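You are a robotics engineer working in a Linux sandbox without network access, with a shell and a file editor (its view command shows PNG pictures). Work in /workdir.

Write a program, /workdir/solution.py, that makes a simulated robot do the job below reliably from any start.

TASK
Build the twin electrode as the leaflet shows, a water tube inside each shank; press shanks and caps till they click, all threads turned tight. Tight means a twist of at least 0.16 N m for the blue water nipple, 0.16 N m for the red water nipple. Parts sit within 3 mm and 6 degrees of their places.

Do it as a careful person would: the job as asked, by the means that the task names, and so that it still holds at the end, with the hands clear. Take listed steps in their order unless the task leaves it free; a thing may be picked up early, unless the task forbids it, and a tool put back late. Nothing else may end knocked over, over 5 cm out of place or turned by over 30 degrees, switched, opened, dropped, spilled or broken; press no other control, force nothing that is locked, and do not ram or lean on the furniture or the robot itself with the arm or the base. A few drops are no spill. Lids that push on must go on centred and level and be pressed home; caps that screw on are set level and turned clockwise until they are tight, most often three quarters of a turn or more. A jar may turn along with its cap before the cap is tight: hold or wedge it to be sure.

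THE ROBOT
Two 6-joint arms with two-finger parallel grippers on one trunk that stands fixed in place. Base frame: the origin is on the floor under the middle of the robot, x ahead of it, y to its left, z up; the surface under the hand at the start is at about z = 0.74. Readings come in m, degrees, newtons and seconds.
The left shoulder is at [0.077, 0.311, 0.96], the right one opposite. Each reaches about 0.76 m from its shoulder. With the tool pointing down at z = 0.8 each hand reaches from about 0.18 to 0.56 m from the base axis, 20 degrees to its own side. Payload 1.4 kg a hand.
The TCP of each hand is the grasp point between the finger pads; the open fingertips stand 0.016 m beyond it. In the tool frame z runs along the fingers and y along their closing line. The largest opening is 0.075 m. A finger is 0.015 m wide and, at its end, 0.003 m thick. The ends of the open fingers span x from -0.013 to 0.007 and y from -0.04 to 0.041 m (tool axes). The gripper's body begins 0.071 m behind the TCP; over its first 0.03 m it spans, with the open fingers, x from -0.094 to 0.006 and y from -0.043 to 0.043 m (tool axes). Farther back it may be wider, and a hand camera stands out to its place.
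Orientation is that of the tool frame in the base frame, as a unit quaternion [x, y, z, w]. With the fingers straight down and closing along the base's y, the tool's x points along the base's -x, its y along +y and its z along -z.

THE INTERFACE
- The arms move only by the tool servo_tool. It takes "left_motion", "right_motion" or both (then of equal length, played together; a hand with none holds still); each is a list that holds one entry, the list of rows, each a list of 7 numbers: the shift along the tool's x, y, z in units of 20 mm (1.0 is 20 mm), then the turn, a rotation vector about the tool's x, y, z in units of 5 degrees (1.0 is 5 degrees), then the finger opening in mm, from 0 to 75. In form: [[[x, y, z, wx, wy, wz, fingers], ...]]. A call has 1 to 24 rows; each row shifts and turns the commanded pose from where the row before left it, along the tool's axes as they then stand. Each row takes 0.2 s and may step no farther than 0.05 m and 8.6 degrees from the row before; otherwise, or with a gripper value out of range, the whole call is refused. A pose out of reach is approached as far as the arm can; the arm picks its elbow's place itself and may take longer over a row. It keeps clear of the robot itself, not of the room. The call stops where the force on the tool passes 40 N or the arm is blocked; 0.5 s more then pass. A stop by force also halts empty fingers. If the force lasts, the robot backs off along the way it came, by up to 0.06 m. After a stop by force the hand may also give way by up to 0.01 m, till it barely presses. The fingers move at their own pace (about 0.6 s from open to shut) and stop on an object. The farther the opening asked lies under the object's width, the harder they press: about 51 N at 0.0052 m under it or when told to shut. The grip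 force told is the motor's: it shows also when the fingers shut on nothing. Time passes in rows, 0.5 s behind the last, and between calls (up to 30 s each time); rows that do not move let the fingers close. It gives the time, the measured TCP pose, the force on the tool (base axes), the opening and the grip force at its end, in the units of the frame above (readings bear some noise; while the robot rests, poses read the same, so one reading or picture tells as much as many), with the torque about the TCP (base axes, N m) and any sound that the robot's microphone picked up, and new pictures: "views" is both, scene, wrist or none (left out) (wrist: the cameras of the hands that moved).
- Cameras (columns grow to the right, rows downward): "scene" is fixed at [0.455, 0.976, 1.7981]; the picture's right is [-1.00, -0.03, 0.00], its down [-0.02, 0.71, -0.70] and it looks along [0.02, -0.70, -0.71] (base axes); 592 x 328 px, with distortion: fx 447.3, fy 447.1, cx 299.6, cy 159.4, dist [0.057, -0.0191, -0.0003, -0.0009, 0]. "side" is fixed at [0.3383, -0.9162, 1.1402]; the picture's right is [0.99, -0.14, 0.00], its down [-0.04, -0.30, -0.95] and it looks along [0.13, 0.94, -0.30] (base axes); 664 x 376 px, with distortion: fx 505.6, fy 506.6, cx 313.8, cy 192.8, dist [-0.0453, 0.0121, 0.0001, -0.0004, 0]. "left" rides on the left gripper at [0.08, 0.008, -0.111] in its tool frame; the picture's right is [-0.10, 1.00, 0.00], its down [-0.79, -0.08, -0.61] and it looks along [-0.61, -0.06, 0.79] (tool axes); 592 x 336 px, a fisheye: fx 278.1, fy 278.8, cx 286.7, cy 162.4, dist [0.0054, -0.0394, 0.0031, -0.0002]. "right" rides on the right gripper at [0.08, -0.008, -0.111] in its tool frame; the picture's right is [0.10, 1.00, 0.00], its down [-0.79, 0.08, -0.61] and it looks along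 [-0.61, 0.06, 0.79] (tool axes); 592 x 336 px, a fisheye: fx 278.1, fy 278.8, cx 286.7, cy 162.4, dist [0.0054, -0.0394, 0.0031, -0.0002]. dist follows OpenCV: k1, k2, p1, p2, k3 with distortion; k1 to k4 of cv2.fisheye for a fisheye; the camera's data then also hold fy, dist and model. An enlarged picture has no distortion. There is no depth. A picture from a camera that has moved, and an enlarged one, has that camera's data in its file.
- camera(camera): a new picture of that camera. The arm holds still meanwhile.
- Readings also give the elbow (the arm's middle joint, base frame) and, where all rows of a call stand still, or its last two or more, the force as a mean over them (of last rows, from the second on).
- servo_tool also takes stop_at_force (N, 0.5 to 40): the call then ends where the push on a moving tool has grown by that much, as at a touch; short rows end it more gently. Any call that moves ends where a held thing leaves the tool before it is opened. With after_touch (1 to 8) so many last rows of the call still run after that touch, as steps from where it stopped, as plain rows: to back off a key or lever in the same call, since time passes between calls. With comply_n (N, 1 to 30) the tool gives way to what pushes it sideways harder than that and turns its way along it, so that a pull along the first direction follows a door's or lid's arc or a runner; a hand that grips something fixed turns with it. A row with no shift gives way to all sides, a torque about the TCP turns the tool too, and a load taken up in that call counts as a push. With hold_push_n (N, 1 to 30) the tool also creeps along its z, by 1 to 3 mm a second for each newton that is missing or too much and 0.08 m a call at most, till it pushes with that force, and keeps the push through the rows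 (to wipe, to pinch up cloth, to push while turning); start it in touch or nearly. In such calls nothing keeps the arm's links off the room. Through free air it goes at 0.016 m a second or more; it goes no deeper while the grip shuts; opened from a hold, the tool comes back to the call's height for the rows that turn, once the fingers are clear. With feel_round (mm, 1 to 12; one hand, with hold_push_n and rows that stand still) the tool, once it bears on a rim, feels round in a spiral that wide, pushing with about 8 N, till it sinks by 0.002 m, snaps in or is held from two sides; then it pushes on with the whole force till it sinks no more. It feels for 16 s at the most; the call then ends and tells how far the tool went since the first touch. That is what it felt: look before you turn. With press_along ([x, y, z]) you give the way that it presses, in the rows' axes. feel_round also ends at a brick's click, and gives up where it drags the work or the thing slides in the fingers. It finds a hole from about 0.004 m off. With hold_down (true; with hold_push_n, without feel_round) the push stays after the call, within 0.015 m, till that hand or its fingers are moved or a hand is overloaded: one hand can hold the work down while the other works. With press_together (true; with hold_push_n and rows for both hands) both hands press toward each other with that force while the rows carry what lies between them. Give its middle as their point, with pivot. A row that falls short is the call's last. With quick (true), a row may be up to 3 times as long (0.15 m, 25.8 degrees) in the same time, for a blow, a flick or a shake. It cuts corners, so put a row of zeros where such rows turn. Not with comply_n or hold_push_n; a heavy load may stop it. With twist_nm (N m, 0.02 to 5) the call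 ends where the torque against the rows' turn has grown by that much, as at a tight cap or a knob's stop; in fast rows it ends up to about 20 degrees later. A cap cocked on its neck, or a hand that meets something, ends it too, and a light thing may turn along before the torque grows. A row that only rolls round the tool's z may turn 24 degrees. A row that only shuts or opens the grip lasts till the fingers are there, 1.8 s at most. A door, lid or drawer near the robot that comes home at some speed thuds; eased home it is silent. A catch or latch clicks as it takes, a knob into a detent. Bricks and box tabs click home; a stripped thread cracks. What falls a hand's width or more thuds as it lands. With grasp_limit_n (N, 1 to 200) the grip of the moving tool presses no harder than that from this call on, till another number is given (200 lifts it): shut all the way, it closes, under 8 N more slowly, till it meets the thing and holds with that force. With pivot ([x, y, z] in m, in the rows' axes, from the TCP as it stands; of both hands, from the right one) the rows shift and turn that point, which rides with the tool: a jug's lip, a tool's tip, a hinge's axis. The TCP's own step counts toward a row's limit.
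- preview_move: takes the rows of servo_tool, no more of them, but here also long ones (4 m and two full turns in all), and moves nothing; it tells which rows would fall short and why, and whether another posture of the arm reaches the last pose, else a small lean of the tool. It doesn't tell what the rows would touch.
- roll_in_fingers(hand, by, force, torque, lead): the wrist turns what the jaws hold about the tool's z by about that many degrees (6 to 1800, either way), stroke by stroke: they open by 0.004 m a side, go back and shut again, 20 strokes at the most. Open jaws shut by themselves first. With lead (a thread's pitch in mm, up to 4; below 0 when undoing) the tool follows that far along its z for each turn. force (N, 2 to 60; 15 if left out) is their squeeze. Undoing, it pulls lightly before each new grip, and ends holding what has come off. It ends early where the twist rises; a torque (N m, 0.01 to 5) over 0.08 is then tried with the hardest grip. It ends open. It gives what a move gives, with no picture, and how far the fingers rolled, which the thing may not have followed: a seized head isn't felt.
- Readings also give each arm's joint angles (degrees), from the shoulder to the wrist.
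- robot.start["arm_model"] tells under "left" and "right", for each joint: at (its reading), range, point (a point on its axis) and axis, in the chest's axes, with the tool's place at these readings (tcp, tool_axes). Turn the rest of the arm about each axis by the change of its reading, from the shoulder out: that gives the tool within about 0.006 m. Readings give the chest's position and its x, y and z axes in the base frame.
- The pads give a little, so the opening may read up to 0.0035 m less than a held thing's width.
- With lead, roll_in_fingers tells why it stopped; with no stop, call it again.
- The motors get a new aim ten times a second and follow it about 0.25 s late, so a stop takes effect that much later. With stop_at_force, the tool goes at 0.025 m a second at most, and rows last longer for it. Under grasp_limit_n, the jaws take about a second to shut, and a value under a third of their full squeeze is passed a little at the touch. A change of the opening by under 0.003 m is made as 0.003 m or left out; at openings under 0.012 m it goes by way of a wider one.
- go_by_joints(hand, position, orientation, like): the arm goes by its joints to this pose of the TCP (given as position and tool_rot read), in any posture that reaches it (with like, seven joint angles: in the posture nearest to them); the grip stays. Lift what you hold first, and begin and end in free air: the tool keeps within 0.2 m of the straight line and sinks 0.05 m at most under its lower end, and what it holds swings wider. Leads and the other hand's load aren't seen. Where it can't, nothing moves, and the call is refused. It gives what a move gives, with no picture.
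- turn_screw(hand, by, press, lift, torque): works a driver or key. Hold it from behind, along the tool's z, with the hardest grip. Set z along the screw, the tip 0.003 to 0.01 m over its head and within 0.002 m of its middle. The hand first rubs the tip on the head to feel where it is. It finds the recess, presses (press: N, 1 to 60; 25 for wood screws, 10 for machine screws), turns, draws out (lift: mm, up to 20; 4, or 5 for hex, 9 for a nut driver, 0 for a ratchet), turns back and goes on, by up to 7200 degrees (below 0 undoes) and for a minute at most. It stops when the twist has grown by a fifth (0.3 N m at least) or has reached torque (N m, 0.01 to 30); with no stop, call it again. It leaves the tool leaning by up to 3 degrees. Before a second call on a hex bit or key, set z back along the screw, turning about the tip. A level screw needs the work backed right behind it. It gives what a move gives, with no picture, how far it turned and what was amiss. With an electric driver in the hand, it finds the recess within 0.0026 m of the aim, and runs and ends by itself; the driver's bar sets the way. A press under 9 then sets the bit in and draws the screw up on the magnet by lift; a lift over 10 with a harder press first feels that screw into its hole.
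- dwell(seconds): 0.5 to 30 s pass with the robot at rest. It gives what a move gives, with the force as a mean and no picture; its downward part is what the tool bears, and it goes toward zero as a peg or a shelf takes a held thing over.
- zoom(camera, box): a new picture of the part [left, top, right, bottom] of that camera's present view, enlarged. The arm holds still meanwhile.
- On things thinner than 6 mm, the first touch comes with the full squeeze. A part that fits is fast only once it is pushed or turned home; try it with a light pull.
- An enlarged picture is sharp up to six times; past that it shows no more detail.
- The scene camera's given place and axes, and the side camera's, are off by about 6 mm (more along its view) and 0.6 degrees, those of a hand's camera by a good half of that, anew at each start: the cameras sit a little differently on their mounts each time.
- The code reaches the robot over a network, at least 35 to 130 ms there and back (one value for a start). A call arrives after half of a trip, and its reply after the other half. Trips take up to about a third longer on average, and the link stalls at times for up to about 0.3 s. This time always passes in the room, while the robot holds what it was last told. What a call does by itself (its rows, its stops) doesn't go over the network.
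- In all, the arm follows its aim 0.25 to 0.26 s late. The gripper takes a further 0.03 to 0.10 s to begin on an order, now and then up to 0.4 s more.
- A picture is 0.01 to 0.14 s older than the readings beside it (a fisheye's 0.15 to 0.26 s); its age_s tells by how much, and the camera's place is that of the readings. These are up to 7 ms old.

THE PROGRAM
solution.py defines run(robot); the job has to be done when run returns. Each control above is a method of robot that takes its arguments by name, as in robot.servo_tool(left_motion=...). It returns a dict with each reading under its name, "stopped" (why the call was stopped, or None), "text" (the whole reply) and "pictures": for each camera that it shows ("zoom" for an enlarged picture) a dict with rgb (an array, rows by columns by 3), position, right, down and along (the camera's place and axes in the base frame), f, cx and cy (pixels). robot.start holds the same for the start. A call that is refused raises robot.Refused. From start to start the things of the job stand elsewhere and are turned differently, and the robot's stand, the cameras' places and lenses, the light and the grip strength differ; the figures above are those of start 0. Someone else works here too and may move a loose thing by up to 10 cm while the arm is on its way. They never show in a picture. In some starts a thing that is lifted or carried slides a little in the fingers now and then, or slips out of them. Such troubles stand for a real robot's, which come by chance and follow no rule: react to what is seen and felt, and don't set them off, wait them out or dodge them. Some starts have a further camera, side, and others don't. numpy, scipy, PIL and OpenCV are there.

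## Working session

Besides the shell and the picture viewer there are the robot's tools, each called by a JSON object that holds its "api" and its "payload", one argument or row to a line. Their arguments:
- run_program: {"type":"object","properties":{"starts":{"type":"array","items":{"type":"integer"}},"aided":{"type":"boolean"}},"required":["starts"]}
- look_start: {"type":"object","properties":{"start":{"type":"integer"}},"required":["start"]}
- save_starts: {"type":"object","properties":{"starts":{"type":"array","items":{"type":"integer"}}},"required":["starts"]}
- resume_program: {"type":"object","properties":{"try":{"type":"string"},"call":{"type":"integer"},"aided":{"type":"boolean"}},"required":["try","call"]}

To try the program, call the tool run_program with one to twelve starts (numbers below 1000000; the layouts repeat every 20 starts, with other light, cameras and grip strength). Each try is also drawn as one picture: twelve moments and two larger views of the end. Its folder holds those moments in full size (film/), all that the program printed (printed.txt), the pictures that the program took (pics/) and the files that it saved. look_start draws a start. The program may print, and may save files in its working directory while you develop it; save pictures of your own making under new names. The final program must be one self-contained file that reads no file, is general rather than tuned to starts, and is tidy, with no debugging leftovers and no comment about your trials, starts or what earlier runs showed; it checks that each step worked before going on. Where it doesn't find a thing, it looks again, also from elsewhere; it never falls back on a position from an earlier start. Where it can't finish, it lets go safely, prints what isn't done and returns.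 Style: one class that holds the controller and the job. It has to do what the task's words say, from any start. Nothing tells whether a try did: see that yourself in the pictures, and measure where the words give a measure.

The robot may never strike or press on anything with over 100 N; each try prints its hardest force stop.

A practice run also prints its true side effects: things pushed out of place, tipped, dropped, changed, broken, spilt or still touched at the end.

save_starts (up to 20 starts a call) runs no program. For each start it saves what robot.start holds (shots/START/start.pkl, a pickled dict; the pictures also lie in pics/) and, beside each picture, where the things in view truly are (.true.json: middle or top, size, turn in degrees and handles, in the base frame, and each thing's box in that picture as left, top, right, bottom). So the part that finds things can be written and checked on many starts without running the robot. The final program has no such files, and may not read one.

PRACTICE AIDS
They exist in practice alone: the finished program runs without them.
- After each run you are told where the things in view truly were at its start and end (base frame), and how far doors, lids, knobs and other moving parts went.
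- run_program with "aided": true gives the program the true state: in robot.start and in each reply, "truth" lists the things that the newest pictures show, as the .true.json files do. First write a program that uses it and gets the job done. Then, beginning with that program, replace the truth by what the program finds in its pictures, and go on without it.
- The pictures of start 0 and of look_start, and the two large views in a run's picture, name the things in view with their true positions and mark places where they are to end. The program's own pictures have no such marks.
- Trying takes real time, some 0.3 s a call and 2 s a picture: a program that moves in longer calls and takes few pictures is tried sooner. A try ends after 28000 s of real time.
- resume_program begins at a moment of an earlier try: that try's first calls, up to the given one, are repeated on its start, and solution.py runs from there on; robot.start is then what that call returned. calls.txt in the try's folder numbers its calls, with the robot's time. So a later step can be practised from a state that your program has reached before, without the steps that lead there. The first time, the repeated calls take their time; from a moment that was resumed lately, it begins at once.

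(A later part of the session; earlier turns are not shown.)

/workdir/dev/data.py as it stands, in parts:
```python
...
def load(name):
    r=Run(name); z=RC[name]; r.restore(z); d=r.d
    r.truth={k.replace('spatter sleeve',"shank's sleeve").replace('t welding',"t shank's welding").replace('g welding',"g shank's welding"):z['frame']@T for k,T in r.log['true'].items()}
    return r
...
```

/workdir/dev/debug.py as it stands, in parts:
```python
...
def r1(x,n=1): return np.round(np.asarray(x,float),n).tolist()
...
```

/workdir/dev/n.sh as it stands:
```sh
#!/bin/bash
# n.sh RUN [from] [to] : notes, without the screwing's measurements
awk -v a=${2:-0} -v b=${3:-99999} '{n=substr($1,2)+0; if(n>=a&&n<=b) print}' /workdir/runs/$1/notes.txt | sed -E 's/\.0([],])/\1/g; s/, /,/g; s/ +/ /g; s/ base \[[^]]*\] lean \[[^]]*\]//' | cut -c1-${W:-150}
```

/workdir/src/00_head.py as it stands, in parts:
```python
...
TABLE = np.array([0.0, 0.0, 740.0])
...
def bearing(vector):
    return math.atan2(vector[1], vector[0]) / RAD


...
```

```bash
cd /workdir/dev; cat calls.py; cat > tw.py <<'EOF'
from off import *
run=sys.argv[1]; a,b=int(sys.argv[2]),int(sys.argv[3]); h=sys.argv[4]
L=pickle.load(open(f'/workdir/runs/{run}/log.pkl','rb'))
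for n,name,k,r in L['calls']:
    if a<=n<=b and name=='servo_tool' and h+'_motion' in k:
        rows=np.array(k[h+'_motion'][0]); T=np.eye(4); T[:3,:3]=Rotation.from_quat(r[h+'_tool_rot']).as_matrix()
        print(n,len(rows),'open',rows[-1,6],k.get('grasp_limit_n',''),'pos',r1(np.array(r[h+'_position'])*1000-TABLE),'head %.1f tilt %.1f'%(bearing(T[:3,1]),math.degrees(math.acos(-T[2,2]))),'w',r1(r[h+'_width']*1000),'g',r[h+'_grasp_force'],'F',r[h+'_ft_force'],'M',r[h+'_moment'],'J',r1(r[h+'_joint angles'],0))
EOF
python3 tw.py 024_start43 199 234 left | sed 's/\.0,/,/g; s/, /,/g'; echo; grep -h "stroke 7" ../runs/024_start{40,42,45,46,67,49,52,54,59}/notes.txt | awk '{printf "%s:%s ", $5,$6} $5==30{printf "| "}'
```

```text
"""python3 dev/calls.py RUN a b : the calls of a run"""
import pickle,sys,numpy as np
z=pickle.load(open(f'/workdir/runs/{sys.argv[1]}/log.pkl','rb')); a,b=map(int,sys.argv[2:4])
for n,name,k,r in z['calls']:
    if a<=n<=b:
        if name=='zoom': print(n,'zoom',k['camera']); continue
        h='left' if 'left_motion' in k else 'right'; rows=np.array(k[h+'_motion'][0])
        print(n,'t%.0f'%r['time'],h[0],{a:b for a,b in k.items() if 'motion' not in a and a!='views'},len(rows),'g%.0f'%rows[-1,6],np.round(np.array(r[h+'_position'])*1000-(0,0,740),1),'w%.1f'%(r[h+'_width']*1000),'F',np.round(r[h+'_ft_force']),'M',r[h+'_moment'],np.round(r[h+'_joint angles']).astype(int) if len(sys.argv)>4 else '',(r['stopped'] or '')[:60],[x for x in r if 'sound' in x or 'heard' in x])
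199 8 open 36.0  pos [528,235.4,70.0] head -171.9 tilt 11.0 w 35.7 g 0.0 F [1.7,0.3,0.4] M [0.01,0.05,0.04] J [7,50,0,72,59,101,105.0]
200 8 open 36.0  pos [525.6,236.7,69.8] head -171.7 tilt 11.5 w 35.7 g 0.1 F [-4.8,0.6,0.9] M [-0.02,-0.09,-0.01] J [7,49,0,72,59,101,105.0]
201 2 open 0.0 20 pos [526.4,235.9,71.4] head -171.7 tilt 11.4 w 24.8 g 16.4 F [2.8,-0.5,0.3] M [-0.01,0.16,-0.02] J [7,49,0,72,59,101,105.0]
202 23 open 0.0  pos [524.6,239.5,71.7] head 32.2 tilt 11.5 w 24.8 g 17.5 F [9.1,-0.9,-0.1] M [-0.07,0.18,0.2] J [9,49,0,73,49,83,-48.0]
203 1 open 0.0  pos [524,238.1,70.5] head 32.1 tilt 11.3 w 24.8 g 18.0 F [-4.9,1.5,-0.1] M [-0.08,-0.02,0.01] J [9,49,0,73,49,83,-48.0]
204 2 open 36.0  pos [524,238.8,71.0] head 32.2 tilt 11.4 w 35.7 g 0.1 F [2,-0.2,-0.5] M [-0.02,0.01,-0.04] J [9,49,0,73,49,83,-48.0]
205 22 open 36.0  pos [526.8,234.6,72.7] head -172.0 tilt 11.1 w 35.7 g 0.0 F [-0.4,0.4,0.9] M [-0.02,0,-0.06] J [7,49,0,72,59,101,105.0]
207 8 open 36.0  pos [527.5,236.5,71.5] head -171.9 tilt 11.0 w 35.7 g 0.1 F [0.4,-0.3,0.2] M [0.01,0.03,0.0] J [6,49,0,72,59,101,105.0]
208 2 open 0.0 30 pos [526.1,236.6,71.5] head -172.1 tilt 11.0 w 24.8 g 28.0 F [-2.7,0.1,0.4] M [-0.07,-0.1,-0.02] J [6,50,0,72,60,101,105.0]
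209 8 open 0.0  pos [526.6,238.4,71.4] head 144.7 tilt 12.6 w 24.1 g 27.9 F [2.8,-0.2,0.7] M [0.01,0.14,0.15] J [6,49,0,72,51,100,61.0]
210 1 open 0.0  pos [527.2,240.5,71.1] head 145.1 tilt 12.7 w 24.1 g 28.3 F [-6.9,0.8,1.1] M [0.07,0.13,0.05] J [6,49,0,72,51,100,61.0]
211 2 open 36.0  pos [527.2,239.8,71.6] head 145.1 tilt 12.7 w 36.0 g 0.1 F [1.3,0,-0.2] M [0.02,0.02,0.0] J [6,49,0,72,51,100,61.0]
212 7 open 36.0  pos [527.3,237,70.8] head -172.0 tilt 11.3 w 36.0 g 0.0 F [-5.9,1,0.4] M [-0.07,-0.04,-0.03] J [6,50,0,72,59,101,105.0]
213 8 open 36.0  pos [527.8,236.9,70.5] head -171.9 tilt 11.0 w 36.0 g 0.1 F [-2.1,-0.8,0.4] M [-0.02,0.01,0.01] J [6,50,0,72,59,101,105.0]
214 8 open 36.0  pos [527.6,237.5,70.1] head -171.7 tilt 11.3 w 36.0 g 0.1 F [0,-0.4,0.6] M [0.02,-0.01,-0.01] J [6,50,0,72,59,101,105.0]
215 2 open 0.0 34 pos [525.9,237.5,69.8] head -171.7 tilt 11.4 w 24.8 g 30.8 F [-0.4,-0.4,-0.3] M [0,0.09,-0.04] J [6,50,0,72,60,101,105.0]
216 8 open 0.0  pos [526.7,237.7,70.4] head 145.0 tilt 12.5 w 24.1 g 32.5 F [6.8,-0.1,-0.1] M [0.04,0.2,0.13] J [7,49,0,72,51,100,61.0]
217 1 open 0.0  pos [526.6,238.4,70.3] head 145.1 tilt 12.5 w 24.1 g 32.8 F [2.8,-0.1,0.7] M [0,0.12,0.02] J [6,49,0,72,51,100,61.0]
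218 2 open 36.0  pos [526.5,238.4,70.1] head 145.1 tilt 12.6 w 36.0 g 0.1 F [0.2,-0.7,0.4] M [0,0.01,-0.02] J [6,49,0,72,51,100,61.0]
219 7 open 36.0  pos [528.1,236.9,73.3] head -172.0 tilt 11.4 w 36.0 g 0.1 F [4.2,0,-0.7] M [0.03,0.05,-0.02] J [7,50,0,71,60,101,105.0]
220 8 open 36.0  pos [527.7,237.9,69.8] head -171.8 tilt 11.3 w 36.0 g 0.5 F [0.7,-0.3,0.3] M [0.01,0,0.01] J [6,50,0,71,59,101,105.0]
221 8 open 36.0  pos [526.4,236.9,70.0] head -171.9 tilt 11.1 w 36.0 g 0.0 F [-1.2,0.1,0.0] M [0.02,0,0.03] J [6,50,0,72,59,101,105.0]
222 2 open 0.0 38 pos [526.1,236.7,70.9] head -171.9 tilt 11.0 w 24.8 g 33.8 F [1.3,0.4,0.8] M [0.01,0.21,0.02] J [6,50,0,72,60,101,105.0]
223 8 open 0.0  pos [525.8,237.2,71.0] head 145.0 tilt 12.4 w 24.1 g 30.9 F [-0.5,-0.5,0.4] M [0.02,0.09,0.2] J [7,49,0,72,52,100,61.0]
224 1 open 0.0  pos [525.8,237.2,70.9] head 145.2 tilt 12.6 w 24.1 g 31.0 F [0.8,0.5,-0.7] M [-0.05,0.02,0.0] J [7,49,0,72,51,100,61.0]
225 2 open 36.0  pos [526,237.2,71.0] head 145.1 tilt 12.7 w 36.0 g 0.0 F [1,-0.6,-0.8] M [0.04,0.01,-0.03] J [7,49,0,72,51,100,61.0]
226 7 open 36.0  pos [527,236.8,73.3] head -171.8 tilt 11.1 w 36.0 g 0.1 F [3.5,-1.1,-0.2] M [0.02,0.08,-0.04] J [7,49,0,72,59,101,105.0]
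227 8 open 36.0  pos [527.7,237.5,69.7] head -171.9 tilt 11.3 w 36.0 g 0.0 F [0,0.9,0.2] M [0.02,-0.05,0.01] J [6,50,0,72,59,101,105.0]
228 8 open 36.0  pos [526.8,236.2,71.8] head -171.6 tilt 11.1 w 36.0 g 0.1 F [1.6,-0.2,1.3] M [-0.02,-0.02,-0.01] J [7,50,0,71,60,101,105.0]
229 2 open 0.0 42 pos [526.1,236.5,71.7] head -171.6 tilt 11.1 w 24.8 g 35.0 F [-1,0.5,-0.2] M [0.01,-0.04,0.0] J [7,50,0,71,60,101,105.0]
230 8 open 0.0  pos [525.8,237.1,71.6] head 145.2 tilt 12.5 w 24.1 g 31.3 F [2.5,0.4,2.2] M [0.02,0.17,0.16] J [7,49,0,72,52,100,61.0]
231 1 open 0.0  pos [525.8,237.7,71.5] head 145.3 tilt 12.6 w 24.1 g 31.3 F [-0.8,0.6,1.5] M [0.07,0.23,-0.03] J [7,49,0,72,51,100,61.0]
232 2 open 36.0  pos [525.9,237.4,71.6] head 145.3 tilt 12.6 w 36.0 g 0.0 F [-0.6,0.5,1.2] M [0.02,-0.01,0.01] J [7,49,0,72,51,100,62.0]
233 7 open 36.0  pos [529,236.7,72.8] head -171.8 tilt 11.1 w 36.0 g 0.1 F [4.3,-0.2,0.3] M [0.02,0.04,-0.02] J [6,49,0,72,59,101,105.0]
234 8 open 36.0  pos [527.7,236.8,69.8] head -171.9 tilt 11.0 w 36.0 g 0.0 F [1.7,0,1.1] M [0.03,0.02,0.04] J [6,50,0,72,59,101,105.0]

30:0.21 | 34:0.26 38:0.25 42:0.28 46:0.33 30:0.3 | 34:0.34 30:0.16 | 34:0.14 38:0.18 42:0.19 46:0.24 50:0.29 54:0.27 58:0.31 30:0.33 | 34:0.4 30:0.22 | 34:0.34 38:0.38 30:0.33 | 34:0.36 30:0.2 | 34:0.17 38:0.19 42:0.22 46:0.28 50:0.24 54:0.38 30:0.26 | 34:0.25 38:0.3 42:0.33 30:0.26 | 34:0.29 38:0.35 30:0.27 | 34:0.31 38:0.37 30:0.3 | 34:0.31 30:0.23 | 34:0.32 38:0.36 30:0.13 | 34:0.13 38:0.18 42:0.19 46:0.22 50:0.24 54:0.23 58:0.16 62:0.18 66:0.26 70:0.2 74:0.26 78:0.24 82:0.22 86:0.2 30:0.11 | 34:0.17 38:0.18 42:0.13 46:0.19 50:0.2 54:0.17 58:0.2 62:0.25 66:0.2 70:0.17 74:0.21 78:0.3 82:0.29 30:0.23 | 34:0.22 38:0.21 42:0.16 46:0.25 50:0.23 54:0.2 58:0.37 62:0.22 66:0.32 30:0.25 | 34:0.05 38:0.41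 42:0.37 30:0.29 | 34:0.4 30:0.29 | 34:0.38 
```

```bash
cd /workdir/dev; cat > yaw.py <<'EOF'
from off import *
for run,name in (('024_start43','blue'),('024_start48','red'),('024_start52','red'),('024_start40','blue'),('024_start40','red'),('024_start45','blue'),('024_start49','blue'),('024_start49','red')):
    L=pickle.load(open(f'/workdir/runs/{run}/log.pkl','rb')); out=[]; last=None
    for m in L['metas']:
        T,n=m['true'].get(name+' water nipple',(None,0))
        if T is not None and n==m['n'] and T[2,2]>0.99 and T[2,3]<43.5:
            y=round(bearing(T[:3,0]))
            if y!=last or len(out)<12 and m['parts'][name+' water nipple'][0]=='set': out.append('%d:%d'%(n,y))
            last=y
    print(run,name,' '.join(out))
EOF
python3 yaw.py; for r in 43 48 52; do grep "stroke\|PRINT" ../runs/024_start$r/notes.txt | awk '/PRINT/{printf "\n%s ",$1} /stroke 7/{printf "%s ", $6}' | head -5; echo; done
```

```text
024_start43 blue 190:13 198:-136 206:-172 315:-173 318:-173 329:-173 436:-173 439:-173 450:-173 560:-173 563:-173 575:-173
024_start48 red 346:33 353:-123 459:-157 465:-157 468:-157 479:-157 581:-157 587:-157 590:-157 601:-157 706:-157 712:-157
024_start52 red 374:10 384:10 387:10 398:-138 406:167 416:167 419:167 431:160 442:160 445:160 457:160 560:160
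024_start40 blue 198:-16 205:-173 213:158 250:152
024_start40 red 358:124 366:-34 374:-71 391:-71
024_start45 blue 190:56 198:-48 205:-154 213:131 236:127
024_start49 blue 181:86 189:-70 197:-109 221:-109
024_start49 red 325:62 333:-88 341:171 358:171
0.15 0.13 0.2 0.16 0.12 0.2 0.18 0.3 0.18 0.2 0.15 0.2 0.24 0.21 0.24 
[310 0.17 0.19 0.12 0.11 0.15 0.15 0.22 0.16 0.16 0.15 0.17 0.24 0.19 0.11 0.11 
[431 0.11 0.12 0.15 0.17 0.12 0.15 0.11 0.16 0.12 0.15 0.15 0.14 0.26 0.15 0.19 
[555 0.15 0.17 0.23 0.2 0.11 0.18 0.21 0.13 0.19 0.18 0.17 0.24 0.19 0.11 0.21 
[673 0.13 0.14 0.15 0.1 0.13 0.21 0.21 0.16 0.16 0.13 0.15 0.23 0.14 0.19 0.14 

0.39 0.32 
[273 0.31 0.12 0.14 0.13 0.16 0.1 0.15 0.2 0.17 0.18 0.18 0.21 0.15 0.24 0.21 
[454 
[460 0.12 0.18 0.15 0.14 0.16 0.17 0.17 0.18 0.16 0.24 0.2 0.17 0.16 0.25 0.2 
[576 

0.23 0.32 0.36 
[273 
[286 
[377 
[409 
```

```bash
cd /workdir/dev; NOGUESS=1 SIZE=480 python3 pv.py 024_start43 206 315 321
```

```text
Traceback (most recent call last):
  File "/workdir/dev/pv.py", line 20, in <module>
    else: I.append(ns.index(int(a)))
                   ~~~~~~~~^^^^^^^^
ValueError: 321 is not in list
```

```bash
cd /workdir/dev; f() { python3 tw.py "$@" | sed 's/\.0,/,/g; s/, /,/g' | grep "open 0.0" | grep -v "^[0-9]* 1 open"; echo; }; f 024_start49 190 221 left;  f 024_start48 354 395 left; f 024_start40 206 245 left; f 023_start0 190 218 left; grep -h "stroke" ../runs/023_start*/notes.txt | awk '$4<=7{printf "%s:%s ", $5,$6} $5==30{printf "| "}'
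```

```text
192 2 open 0.0 20 pos [523.4,136.8,69.6] head 173.6 tilt 11.9 w 24.9 g 19.1 F [-1.3,0.2,0.3] M [0,0.1,0.01] J [18,62,0,49,74,101,102.0]
193 23 open 0.0  pos [529.7,139.1,69.1] head 18.1 tilt 9.4 w 24.4 g 18.3 F [-4.2,-0.1,0.0] M [-0.05,-0.1,0.29] J [20,61,0,50,63,82,-51.0]
200 2 open 0.0 30 pos [523.3,136.3,68.5] head 173.6 tilt 12.1 w 24.4 g 26.3 F [-0.7,1.4,-0.1] M [0,0.1,0.0] J [18,62,0,49,74,101,102.0]
201 8 open 0.0  pos [525.8,142.1,68.8] head 131.2 tilt 10.9 w 24.6 g 27.6 F [2.6,-0.4,-0.4] M [0.08,0.1,0.27] J [18,61,0,50,66,100,59.0]
207 2 open 0.0 34 pos [523.6,136.6,68.9] head 173.4 tilt 12.0 w 24.4 g 31.2 F [2.6,-1.2,0.7] M [0.07,0.01,0.0] J [18,62,0,48,75,101,102.0]
208 8 open 0.0  pos [526,141.4,69.0] head 131.1 tilt 10.9 w 24.6 g 29.6 F [1.5,-1.4,-0.2] M [0.1,0.11,0.31] J [18,62,0,49,66,100,59.0]
214 2 open 0.0 38 pos [522.7,135.7,68.4] head 173.2 tilt 12.0 w 24.4 g 34.1 F [-4.5,2.5,0.5] M [0,0.36,-0.03] J [18,62,0,50,74,101,102.0]
215 8 open 0.0  pos [525.8,141.8,69.0] head 131.7 tilt 10.8 w 24.6 g 36.1 F [-0.1,0.1,-0.5] M [0.15,0.15,0.37] J [18,62,0,50,66,100,59.0]

356 2 open 0.0 30 pos [518.8,51.6,73.3] head 141.2 tilt 11.2 w 24.8 g 27.7 F [-3.4,0.5,0.1] M [0.02,0.02,0.01] J [27,70,0,33,75,101,78.0]
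357 8 open 0.0  pos [520.5,54.7,73.3] head 98.3 tilt 11.7 w 24.3 g 28.1 F [0.9,-1.5,1.0] M [0.1,-0.02,0.31] J [28,68,0,36,67,97,35.0]
363 2 open 0.0 34 pos [519.3,51.5,74.2] head 141.4 tilt 11.2 w 24.8 g 31.3 F [-2,1.3,-0.7] M [-0.01,-0.03,0.01] J [27,70,0,32,75,101,78.0]
364 8 open 0.0  pos [522.1,54.8,74.6] head 98.3 tilt 12.0 w 24.3 g 34.2 F [2.7,-2.3,0.4] M [0.1,0.06,0.12] J [27,68,0,35,67,97,35.0]
370 2 open 0.0 38 pos [519.2,51.4,72.4] head 141.3 tilt 11.0 w 24.7 g 34.0 F [4.3,-2.4,1.2] M [0.11,0.22,-0.04] J [27,69,0,34,74,101,78.0]
371 8 open 0.0  pos [522.7,54.7,72.5] head 97.9 tilt 12.3 w 24.5 g 32.4 F [4,-3,0.2] M [0.22,0.14,0.14] J [27,67,0,38,65,97,35.0]
377 2 open 0.0 42 pos [519.1,51.8,71.7] head 141.4 tilt 11.0 w 24.7 g 38.2 F [-3.7,2.6,0.5] M [-0.02,0,-0.01] J [27,69,0,35,74,101,78.0]
378 8 open 0.0  pos [522.4,54.9,72.0] head 98.4 tilt 12.2 w 24.3 g 35.9 F [-1.6,1.1,-0.7] M [0.09,0.07,0.13] J [27,68,0,37,65,97,35.0]
384 2 open 0.0 46 pos [519.1,51.8,70.9] head 141.3 tilt 11.2 w 24.7 g 45.2 F [2.5,-0.9,-0.1] M [0.17,0.35,0.06] J [27,68,0,36,73,101,78.0]
385 8 open 0.0  pos [522.4,54.4,71.2] head 98.6 tilt 12.3 w 24.1 g 42.5 F [1.7,-1,0.2] M [0.07,0.06,0.16] J [28,68,0,36,66,97,36.0]
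390 2 open 0.0 50 pos [519.1,51.4,73.9] head 141.1 tilt 10.9 w 24.7 g 45.9 F [-2.1,1.4,-0.4] M [0.02,-0.02,0.04] J [27,70,0,32,76,101,78.0]
391 8 open 0.0  pos [522.8,54.3,74.1] head 98.3 tilt 11.8 w 24.1 g 43.0 F [-0.9,0.1,0.5] M [0.12,0.08,0.1] J [27,69,0,33,68,97,35.0]

208 2 open 0.0 20 pos [525.4,84.7,73.0] head 165.7 tilt 10.2 w 24.9 g 18.0 F [-2.6,1.2,0.5] M [0.01,0.04,-0.02] J [23,63,0,46,71,100,99.0]
209 23 open 0.0  pos [523.4,91.9,71.6] head 10.0 tilt 11.1 w 24.9 g 18.7 F [-2.3,-0.7,0.0] M [0.01,0.03,0.26] J [25,62,0,47,64,81,-54.0]
216 2 open 0.0 30 pos [526.3,86.3,74.3] head 165.8 tilt 10.2 w 24.6 g 27.8 F [-3.1,1.9,0.2] M [-0.05,-0.08,0.01] J [23,63,0,46,72,100,99.0]
217 8 open 0.0  pos [527.4,87.3,74.4] head 123.0 tilt 11.7 w 24.6 g 32.7 F [2.4,-1.1,0.9] M [0.02,0.06,0.21] J [23,62,0,47,63,99,56.0]
223 2 open 0.0 34 pos [526.3,86.7,73.5] head 165.8 tilt 10.3 w 24.4 g 29.6 F [-2.6,1.1,0.8] M [-0.09,-0.14,0.01] J [23,63,0,46,71,100,99.0]
224 8 open 0.0  pos [526.9,86.8,73.0] head 123.5 tilt 11.6 w 24.6 g 31.6 F [1.7,-0.3,0.6] M [0.1,0.08,0.26] J [23,62,0,48,63,99,56.0]
230 2 open 0.0 38 pos [526.1,85.5,71.1] head 165.8 tilt 10.2 w 24.4 g 30.7 F [1.1,-1.2,-0.1] M [0.01,0.12,0.02] J [23,63,0,47,70,100,99.0]
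231 8 open 0.0  pos [527.3,87.3,71.3] head 123.2 tilt 11.7 w 24.6 g 32.3 F [-0.5,-0.1,0.0] M [0.09,0.09,0.25] J [23,62,0,48,62,99,56.0]
237 2 open 0.0 42 pos [526.5,86.8,71.7] head 166.1 tilt 10.5 w 24.2 g 39.9 F [1.8,-1.8,-0.9] M [0.1,0.15,0.1] J [23,62,0,47,70,100,99.0]
238 8 open 0.0  pos [527.5,87,72.3] head 123.2 tilt 11.5 w 24.6 g 41.3 F [3.9,-2.4,-0.3] M [0.1,0.13,0.28] J [23,62,0,47,63,98,56.0]
243 2 open 0.0 46 pos [526.3,86.2,72.2] head 165.9 tilt 10.1 w 24.2 g 50.8 F [-1.3,0.2,0.6] M [-0.02,0,-0.01] J [23,62,0,47,70,100,99.0]
244 8 open 0.0  pos [527.6,87.4,72.4] head 124.0 tilt 11.4 w 24.4 g 50.9 F [4,-2.6,-0.5] M [0.15,0.18,0.33] J [23,62,0,48,62,98,57.0]

191 2 open 0.0 20 pos [525.9,84.2,71.4] head 165.8 tilt 10.1 w 25.0 g 17.8 F [5.3,-2.7,2.2] M [0,0.03,0.0] J [23,62,0,48,70,100,99.0]
192 23 open 0.0  pos [521.9,92.6,70.6] head 9.6 tilt 11.4 w 24.8 g 17.4 F [-5.9,3.2,0.8] M [0.01,0.2,0.11] J [25,61,0,50,62,81,-55.0]
198 2 open 0.0 20 pos [525.8,84.6,71.1] head 165.8 tilt 10.2 w 24.5 g 17.8 F [-1.7,1.2,1.2] M [0.07,0.06,-0.05] J [23,62,0,49,69,100,99.0]
199 23 open 0.0  pos [525.1,81.1,72.0] head 9.3 tilt 13.3 w 23.2 g 20.5 F [10.1,-6.5,0.1] M [0.06,0.19,0.09] J [26,61,0,50,60,80,-54.0]
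200 2 open 0.0  pos [524.5,79.5,71.9] head 9.3 tilt 13.9 w 23.2 g 20.4 F [1.4,0.5,1.6] M [0.01,0.23,-0.03] J [26,60,0,51,59,80,-54.0]
205 2 open 0.0 30 pos [525.9,85.3,70.9] head 165.8 tilt 10.2 w 25.0 g 30.1 F [3.6,-1.4,1.7] M [0.14,0.35,-0.03] J [23,61,0,49,69,100,99.0]
206 8 open 0.0  pos [529,88.1,71.1] head 123.4 tilt 12.3 w 24.3 g 26.7 F [-3.7,0.5,0.6] M [0.15,0.21,0.32] J [23,61,0,50,60,99,56.0]
212 2 open 0.0 34 pos [525.8,85.5,70.8] head 166.0 tilt 10.5 w 24.8 g 29.8 F [3.4,-0.9,0.9] M [0.12,0.31,-0.06] J [23,62,0,47,70,100,99.0]
213 8 open 0.0  pos [521.4,84,70.9] head 123.1 tilt 10.6 w 24.3 g 27.5 F [-3.4,0.5,0.0] M [0.08,0.04,0.33] J [24,62,0,49,62,98,56.0]

30:0.32 | 34:0.33 30:0.27 | 34:0.29 30:0.21 | 34:0.34 38:0.47 30:0.5 | 34:0.26 38:-0.01 42:0.37 46:0.34 30:0.23 | 34:0.29 38:0.43 30:0.21 | 34:0.14 38:0.19 42:0.25 46:0.21 50:-0.01 54:0.22 58:0.25 62:0.15 66:0.27 70:0.23 74:0.26 78:0.24 82:0.0 86:0.22 30:0.09 | 34:0.31 38:0.17 42:0.31 46:0.25 50:0.17 54:0.29 58:-0.01 62:0.23 66:0.32 70:0.24 74:0.29 78:0.3 20:0.11 20:0.08 20:0.04 20:0.11 20:0.03 20:0.03 20:0.06 20:0.12 20:0.06 20:0.13 20:0.03 20:0.03 20:0.07 20:0.11 20:0.06 20:0.05 20:0.09 20:0.11 20:0.03 20:0.09 20:0.1 20:0.1 20:0.05 20:0.09 20:0.01 20:0.08 20:0.1 20:0.11 20:0.09 20:0.04 20:0.09 20:0.14 20:0.05 20:-0.03 20:0.1 20:0.1 20:0.09 20:-0.04 20:0.13 20:0.2 30:0.37 | 34:0.42 30:0.43 | 34:0.39 
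```

```bash
cd /workdir/dev; NOGUESS=1 SIZE=640 python3 pv.py 024_start43 206 315
```

```text
(no output)
```

View /workdir/dev/t.png

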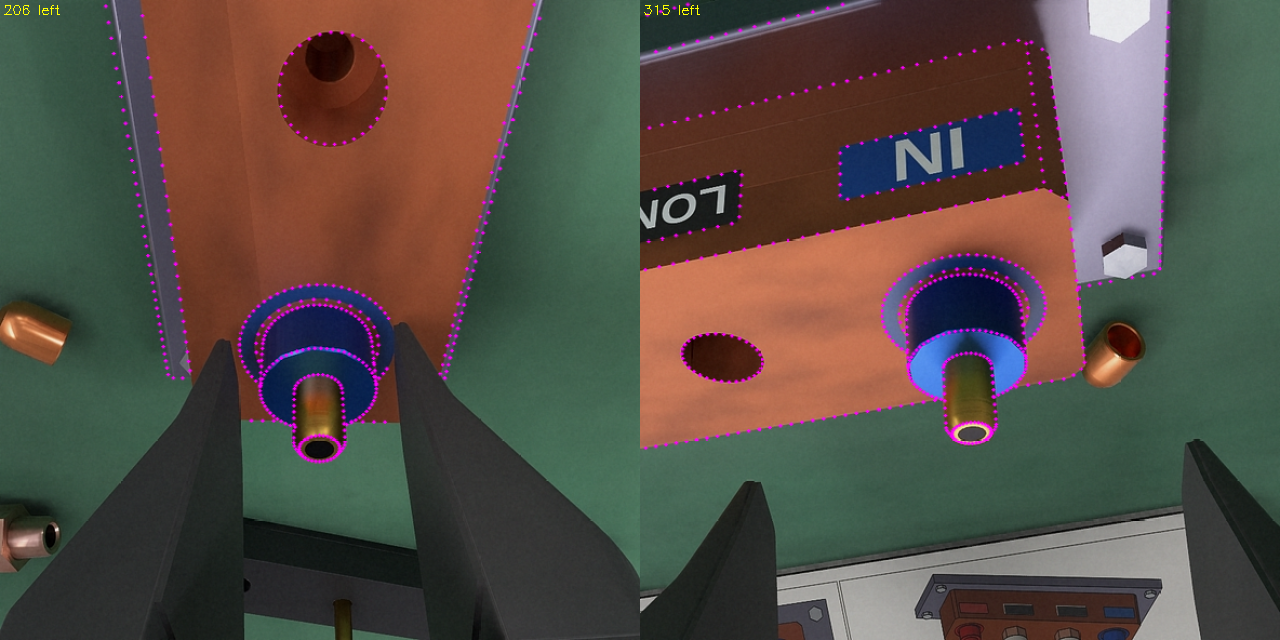

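```bash
cd /workdir; W=190 dev/n.sh 024_start52 262 290 | cut -c1-170; python3 dev/calls.py 024_start52 268 275 j | cut -c1-190; W=170 dev/n.sh 024_start52 370 440 | grep -v "m \["; echo; W=170 dev/n.sh 024_start54 330 430 | grep -v " m \[\|stroke"; python3 dev/calls.py 024_start54 337 343 j | cut -c1-190
```

```text
[264 t500] m [-0,0,48] -> [0.2,-0.2,48.1] lean [0.1,0.3] [98,96] true [-0,0,48] tilt 0 b [-2,-1,-3]
[264 t500] STEP red water nipple set
[273 t518] < stops so far: 1,the hardest at 40 N | stopped in row 4 (right hand): the force on the tool passed its limit at 40 N (the readings are from after the stop); t
[273 t519] PRINT Trying again: the right arm was stopped: stopped in row 4 (right hand): the force on the tool passed its limit at 40 N (the readings are from after the s
[273 t519] RECOVER red water nipple set False
[274 t519] < stops so far: 1,the hardest at 40 N
[275 t520] < stops so far: 1,the hardest at 40 N
[276 t521] < stops so far: 1,the hardest at 40 N
[277 t525] < stops so far: 1,the hardest at 40 N
[278 t526] m [-0,0,48] -> [-0,-0,48] lean [-0.2,-0.3] [92] true [-0,0,48] tilt 0 b [0,0,1]
[278 t526] recovered set
[278 t526] STEP red water nipple set
[279 t526] < stops so far: 1,the hardest at 40 N
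[279 t529] AIM OFF right [-7.4,-7.7,-7.4] [2.3,-0.4,-0.9]
[280 t529] < stops so far: 1,the hardest at 40 N
[282 t530] < stops so far: 1,the hardest at 40 N
[283 t534] < stops so far: 1,the hardest at 40 N
[284 t536] < stops so far: 1,the hardest at 40 N
[285 t539] < stops so far: 1,the hardest at 40 N
[286 t540] < right hand out of reach,approached as far as the arm can: row 4 (row 4: the arm can't take that pose from this posture; short by 0.007 m and 1.0 degrees) | s
[286 t542] PRINT Trying again: the right arm was stopped: stopped in row 5 (right hand): the force on the tool passed its limit at 40 N (the readings are from after the s
[286 t542] RECOVER red water nipple set False
[287 t542] < stops so far: 2,the hardest at 40 N
[288 t542] < stops so far: 2,the hardest at 40 N
[289 t543] < stops so far: 2,the hardest at 40 N
[290 t547] < stops so far: 2,the hardest at 40 N
268 zoom right
269 t512 r {} 11 g36 [533.9 -35.3  78.9] w36.0 F [-9. -4. -3.] M [0.1, -0.19, -0.01] [ 28  74   0  23  76  72 -74]  []
270 t515 r {} 9 g36 [537.2 -32.5  96.8] w36.0 F [-12.  -5.  -3.] M [0.16, -0.31, 0.01] [ 28  72   0  23  76  72 -74]  []
271 t516 r {} 4 g36 [519.9 -38.8  60.2] w36.0 F [-2. -1. -4.] M [-0.03, -0.01, -0.03] [ 28  78   0  18  81  72 -74]  []
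272 t518 r {} 8 g36 [537.7 -26.9  98.9] w36.0 F [-10.  -6.  -2.] M [0.07, -0.19, 0.01] [ 29  72   0  22  76  72 -74]  []
273 t519 r {} 10 g36 [532.1 -29.6  73.5] w36.0 F [ 6.  4. -1.] M [-0.05, 0.0, -0.02] [ 29  74   0  24  74  72 -73] stopped in row 4 (right hand): the force on the tool passed  []
274 t520 l {} 1 g36 [246.8 374.5 260.8] w35.8 F [0. 1. 0.] M [-0.02, -0.01, -0.01] [-19  -6   0 105  80  94   0]  []
275 t521 r {} 1 g36 [528.6 -28.9  75.8] w36.0 F [-5. -4.  0.] M [0.05, -0.05, 0.01] [ 29  74   0  23  76  72 -74]  []
[370 t731] < stops so far: 2,the hardest at 40 N
[371 t732] < stops so far: 2,the hardest at 40 N
[372 t734] < stops so far: 2,the hardest at 40 N
[373 t739] < stops so far: 2,the hardest at 40 N
[373 t741] stroke 21 20 0.05
[375 t741] < stops so far: 2,the hardest at 40 N
[376 t744] < stops so far: 2,the hardest at 40 N
[377 t747] < stops so far: 2,the hardest at 40 N
[377 t749] PRINT Trying again: the fingers missed the red water nipple
[377 t749] RECOVER red water nipple set False
[378 t749] < stops so far: 2,the hardest at 40 N
[379 t750] < stops so far: 2,the hardest at 40 N
[380 t751] < stops so far: 2,the hardest at 40 N
[381 t752] < stops so far: 2,the hardest at 40 N
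[382 t754] < stops so far: 2,the hardest at 40 N
[383 t758] < stops so far: 2,the hardest at 40 N
[384 t759] recovered set
[384 t759] STEP red water nipple set
[385 t759] < stops so far: 2,the hardest at 40 N
[386 t762] < stops so far: 2,the hardest at 40 N
[388 t763] < stops so far: 2,the hardest at 40 N
[389 t767] < stops so far: 2,the hardest at 40 N
[390 t769] < stops so far: 2,the hardest at 40 N
[391 t771] < stops so far: 2,the hardest at 40 N
[392 t772] < stops so far: 2,the hardest at 40 N
[393 t774] < stops so far: 2,the hardest at 40 N
[394 t776] < stops so far: 2,the hardest at 40 N
[395 t781] < stops so far: 2,the hardest at 40 N
[396 t782] < stops so far: 2,the hardest at 40 N
[397 t783] < stops so far: 2,the hardest at 40 N
[397 t788] stroke 21 20 0.06
[399 t788] < stops so far: 2,the hardest at 40 N
[400 t791] < stops so far: 2,the hardest at 40 N
[401 t793] < stops so far: 2,the hardest at 40 N
[402 t795] < stops so far: 2,the hardest at 40 N | stopped in row 22 (right hand): the held thing left the tool; the commanded pose is now the measured one
[403 t801] < stops so far: 2,the hardest at 40 N
[404 t802] < stops so far: 2,the hardest at 40 N
[405 t803] < stops so far: 2,the hardest at 40 N
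[405 t809] stroke 21 20 -0.03
[407 t809] < stops so far: 2,the hardest at 40 N
[408 t811] < stops so far: 2,the hardest at 40 N
[409 t814] < stops so far: 2,the hardest at 40 N
[409 t816] PRINT Trying again: the fingers missed the red water nipple
[409 t816] RECOVER red water nipple set False
[410 t816] < stops so far: 2,the hardest at 40 N
[411 t817] < stops so far: 2,the hardest at 40 N
[412 t818] < stops so far: 2,the hardest at 40 N
[413 t819] < stops so far: 2,the hardest at 40 N
[414 t821] < stops so far: 2,the hardest at 40 N
[415 t825] < stops so far: 2,the hardest at 40 N
[416 t826] recovered set
[416 t826] STEP red water nipple set
[417 t826] < stops so far: 2,the hardest at 40 N
[417 t830] AIM OFF right [-9.8,-5.3,-8.6] [2.1,-1.3,-0.9]
[418 t830] < stops so far: 2,the hardest at 40 N
[420 t830] < stops so far: 2,the hardest at 40 N
[421 t834] < stops so far: 2,the hardest at 40 N
[422 t836] < stops so far: 2,the hardest at 40 N
[423 t838] < stops so far: 2,the hardest at 40 N
[424 t840] < stops so far: 2,the hardest at 40 N
[425 t842] < stops so far: 2,the hardest at 40 N
[426 t844] < stops so far: 2,the hardest at 40 N
[427 t846] < stops so far: 2,the hardest at 40 N
[428 t851] < stops so far: 2,the hardest at 40 N
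[429 t852] < stops so far: 2,the hardest at 40 N
[430 t853] < stops so far: 2,the hardest at 40 N
[430 t858] stroke 21 20 0.32
[432 t858] < stops so far: 2,the hardest at 40 N
[433 t861] < stops so far: 2,the hardest at 40 N
[434 t863] < stops so far: 2,the hardest at 40 N
[435 t865] < stops so far: 2,the hardest at 40 N
[436 t867] < stops so far: 2,the hardest at 40 N
[437 t868] < right hand out of reach,approached as far as the arm can: row 1 (row 1: the arm can't take that pose from this posture; short by 0.0 m and 3.0 degrees) | sto
[437 t870] PRINT Trying again: the right arm was stopped: right hand out of reach,approached as far as the arm can
[437 t870] RECOVER red water nipple set False
[438 t870] < stops so far: 2,the hardest at 40 N
[439 t870] < stops so far: 2,the hardest at 40 N
[440 t871] < stops so far: 2,the hardest at 40 N
[440 t874] AIM OFF right [12.3,-0.5,-2.1] [-0.4,-0.3,-0.3]

[330 t626] STEP red water nipple set
[339 t646] < right hand out of reach,approached as far as the arm can: row 3 (row 3: joint 4 at its end (1 is at the shoulder); short by 0.006 m and 0.0 degrees)
[339 t648] PRINT Trying again: the right arm was stopped: right hand out of reach,approached as far as the arm can
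[339 t648] RECOVER red water nipple set False
[342 t650] < stops so far: 1 | stopped in row 14 (right hand): the arm was blocked; the commanded pose is now the measured one
[342 t654] PRINT Trying again: the right arm was stopped: stopped in row 14 (right hand): the arm was blocked; the commanded pose is now the measured one
[342 t654] RECOVER red water nipple set False
[343 t654] < stops so far: 1
[344 t655] < stops so far: 1
[345 t655] < stops so far: 1
[346 t656] < stops so far: 1
[347 t657] recovered set
[347 t657] STEP red water nipple set
[348 t657] < stops so far: 1
[349 t661] < stops so far: 1
[351 t662] < stops so far: 1
[352 t665] < stops so far: 1
[353 t668] < stops so far: 1
[354 t670] < stops so far: 1
[355 t671] < stops so far: 1
[356 t674] < stops so far: 1
[357 t676] < stops so far: 1
[358 t678] < stops so far: 1
[359 t683] < stops so far: 1
[360 t684] < stops so far: 1
[361 t685] < stops so far: 1
[363 t690] < stops so far: 1
[364 t693] < stops so far: 1
[365 t696] < stops so far: 1
[366 t698] < stops so far: 1
[367 t702] < stops so far: 1
[368 t704] < stops so far: 1
[369 t705] < stops so far: 1
[371 t710] < stops so far: 1
[372 t713] < stops so far: 1
[373 t715] < stops so far: 1
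[374 t717] < stops so far: 1
[375 t722] < stops so far: 1
[376 t723] < stops so far: 1
[377 t724] < stops so far: 1
[379 t729] < stops so far: 1
[380 t732] < stops so far: 1
[381 t734] < stops so far: 1
[382 t736] < stops so far: 1
[383 t741] < stops so far: 1
[384 t743] < stops so far: 1
[385 t744] < stops so far: 1
[387 t749] < stops so far: 1
[388 t752] < stops so far: 1
[389 t754] < stops so far: 1
[390 t756] < stops so far: 1
[391 t762] < stops so far: 1
[392 t762] < stops so far: 1
[393 t763] < stops so far: 1
[395 t768] < stops so far: 1
[396 t771] < stops so far: 1
[397 t774] < stops so far: 1
[398 t776] < stops so far: 1
[399 t780] < stops so far: 1
[400 t781] < stops so far: 1
[401 t782] < stops so far: 1
[403 t787] < stops so far: 1
[404 t790] < stops so far: 1
[405 t792] < stops so far: 1
[406 t794] < stops so far: 1
[407 t799] < stops so far: 1
[408 t800] < stops so far: 1
[409 t801] < stops so far: 1
[411 t806] < stops so far: 1
[412 t809] < stops so far: 1
[413 t812] < stops so far: 1
[413 t814] PRINT Trying again: the fingers missed the red water nipple
[413 t814] RECOVER red water nipple set False
[414 t814] < stops so far: 1
[415 t814] < stops so far: 1
[416 t815] < stops so far: 1
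[417 t816] < stops so far: 1
[418 t818] < stops so far: 2 | stopped in row 12 (right hand): the arm was blocked; the commanded pose is now the measured one
[418 t822] PRINT Trying again: the right arm was stopped: stopped in row 12 (right hand): the arm was blocked; the commanded pose is now the measured one
[418 t822] RECOVER red water nipple set False
[419 t822] < stops so far: 2
[420 t822] < stops so far: 2
[421 t823] < stops so far: 2
[422 t824] < stops so far: 2
[423 t825] recovered set
[423 t825] STEP red water nipple set
[424 t825] < right hand out of reach,approached as far as the arm can: row 12 (row 12: joint 4 at its end (1 is at the shoulder); short by 0.002 m and 3.0 degrees) | stop
[424 t829] PRINT Trying again: the right arm was stopped: right hand out of reach,approached as far as the arm can
[424 t829] RECOVER red water nipple set False
[425 t829] < stops so far: 2
[426 t830] < stops so far: 2
[427 t830] < stops so far: 3 | stopped in row 10 (right hand): the arm was blocked; the commanded pose is now the measured one
[427 t834] PRINT Trying again: the right arm was stopped: stopped in row 10 (right hand): the arm was blocked; the commanded pose is now the measured one
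[427 t834] RECOVER red water nipple set False
[428 t834] < stops so far: 3
[429 t834] < stops so far: 3
[430 t835] < stops so far: 3
[430 t836] AIM OFF right [-14.4,-0.5,-8.1] [0,-2.4,-0]
337 t644 r {} 8 g36 [541.7 -97.7  88.7] w36.3 F [-7. -3. -0.] M [0.01, 0.04, -0.04] [ 23  71   0  26  81  76 -78]  []
338 t646 r {} 9 g36 [ 529.3 -102.7   81.4] w36.3 F [-4. -3. -0.] M [0.0, -0.07, 0.02] [ 23  70   0  29  81  75 -78]  []
339 t648 r {} 9 g36 [529.4 -99.6  81. ] w36.3 F [ 3. -0. -2.] M [-0.06, 0.03, 0.07] [ 23  77   0  16  88  75 -78]  []
340 t649 l {} 1 g75 [263.5 355.5 274.2] w75.1 F [ 0.  1. -1.] M [-0.01, -0.02, -0.02] [-14  -7   0 103  80  92   3]  []
341 t650 r {} 2 g36 [534.3 -98.7  86.5] w36.3 F [-4. -0.  0.] M [0.02, -0.08, 0.0] [ 23  75   0  18  86  75 -78]  []
342 t654 r {} 14 g36 [ 490.2 -101.3  109.1] w36.3 F [-4. -2. -1.] M [-0.01, 0.02, 0.05] [26 38  0 84 35 93  0] stopped in row 14 (right hand): the arm was blocked; the com []
343 t655 l {} 1 g75 [260.6 350.9 278.5] w75.1 F [-1.  0. -1.] M [-0.03, -0.03, -0.03] [-13  -7   0 102  82  93   5]  []
```

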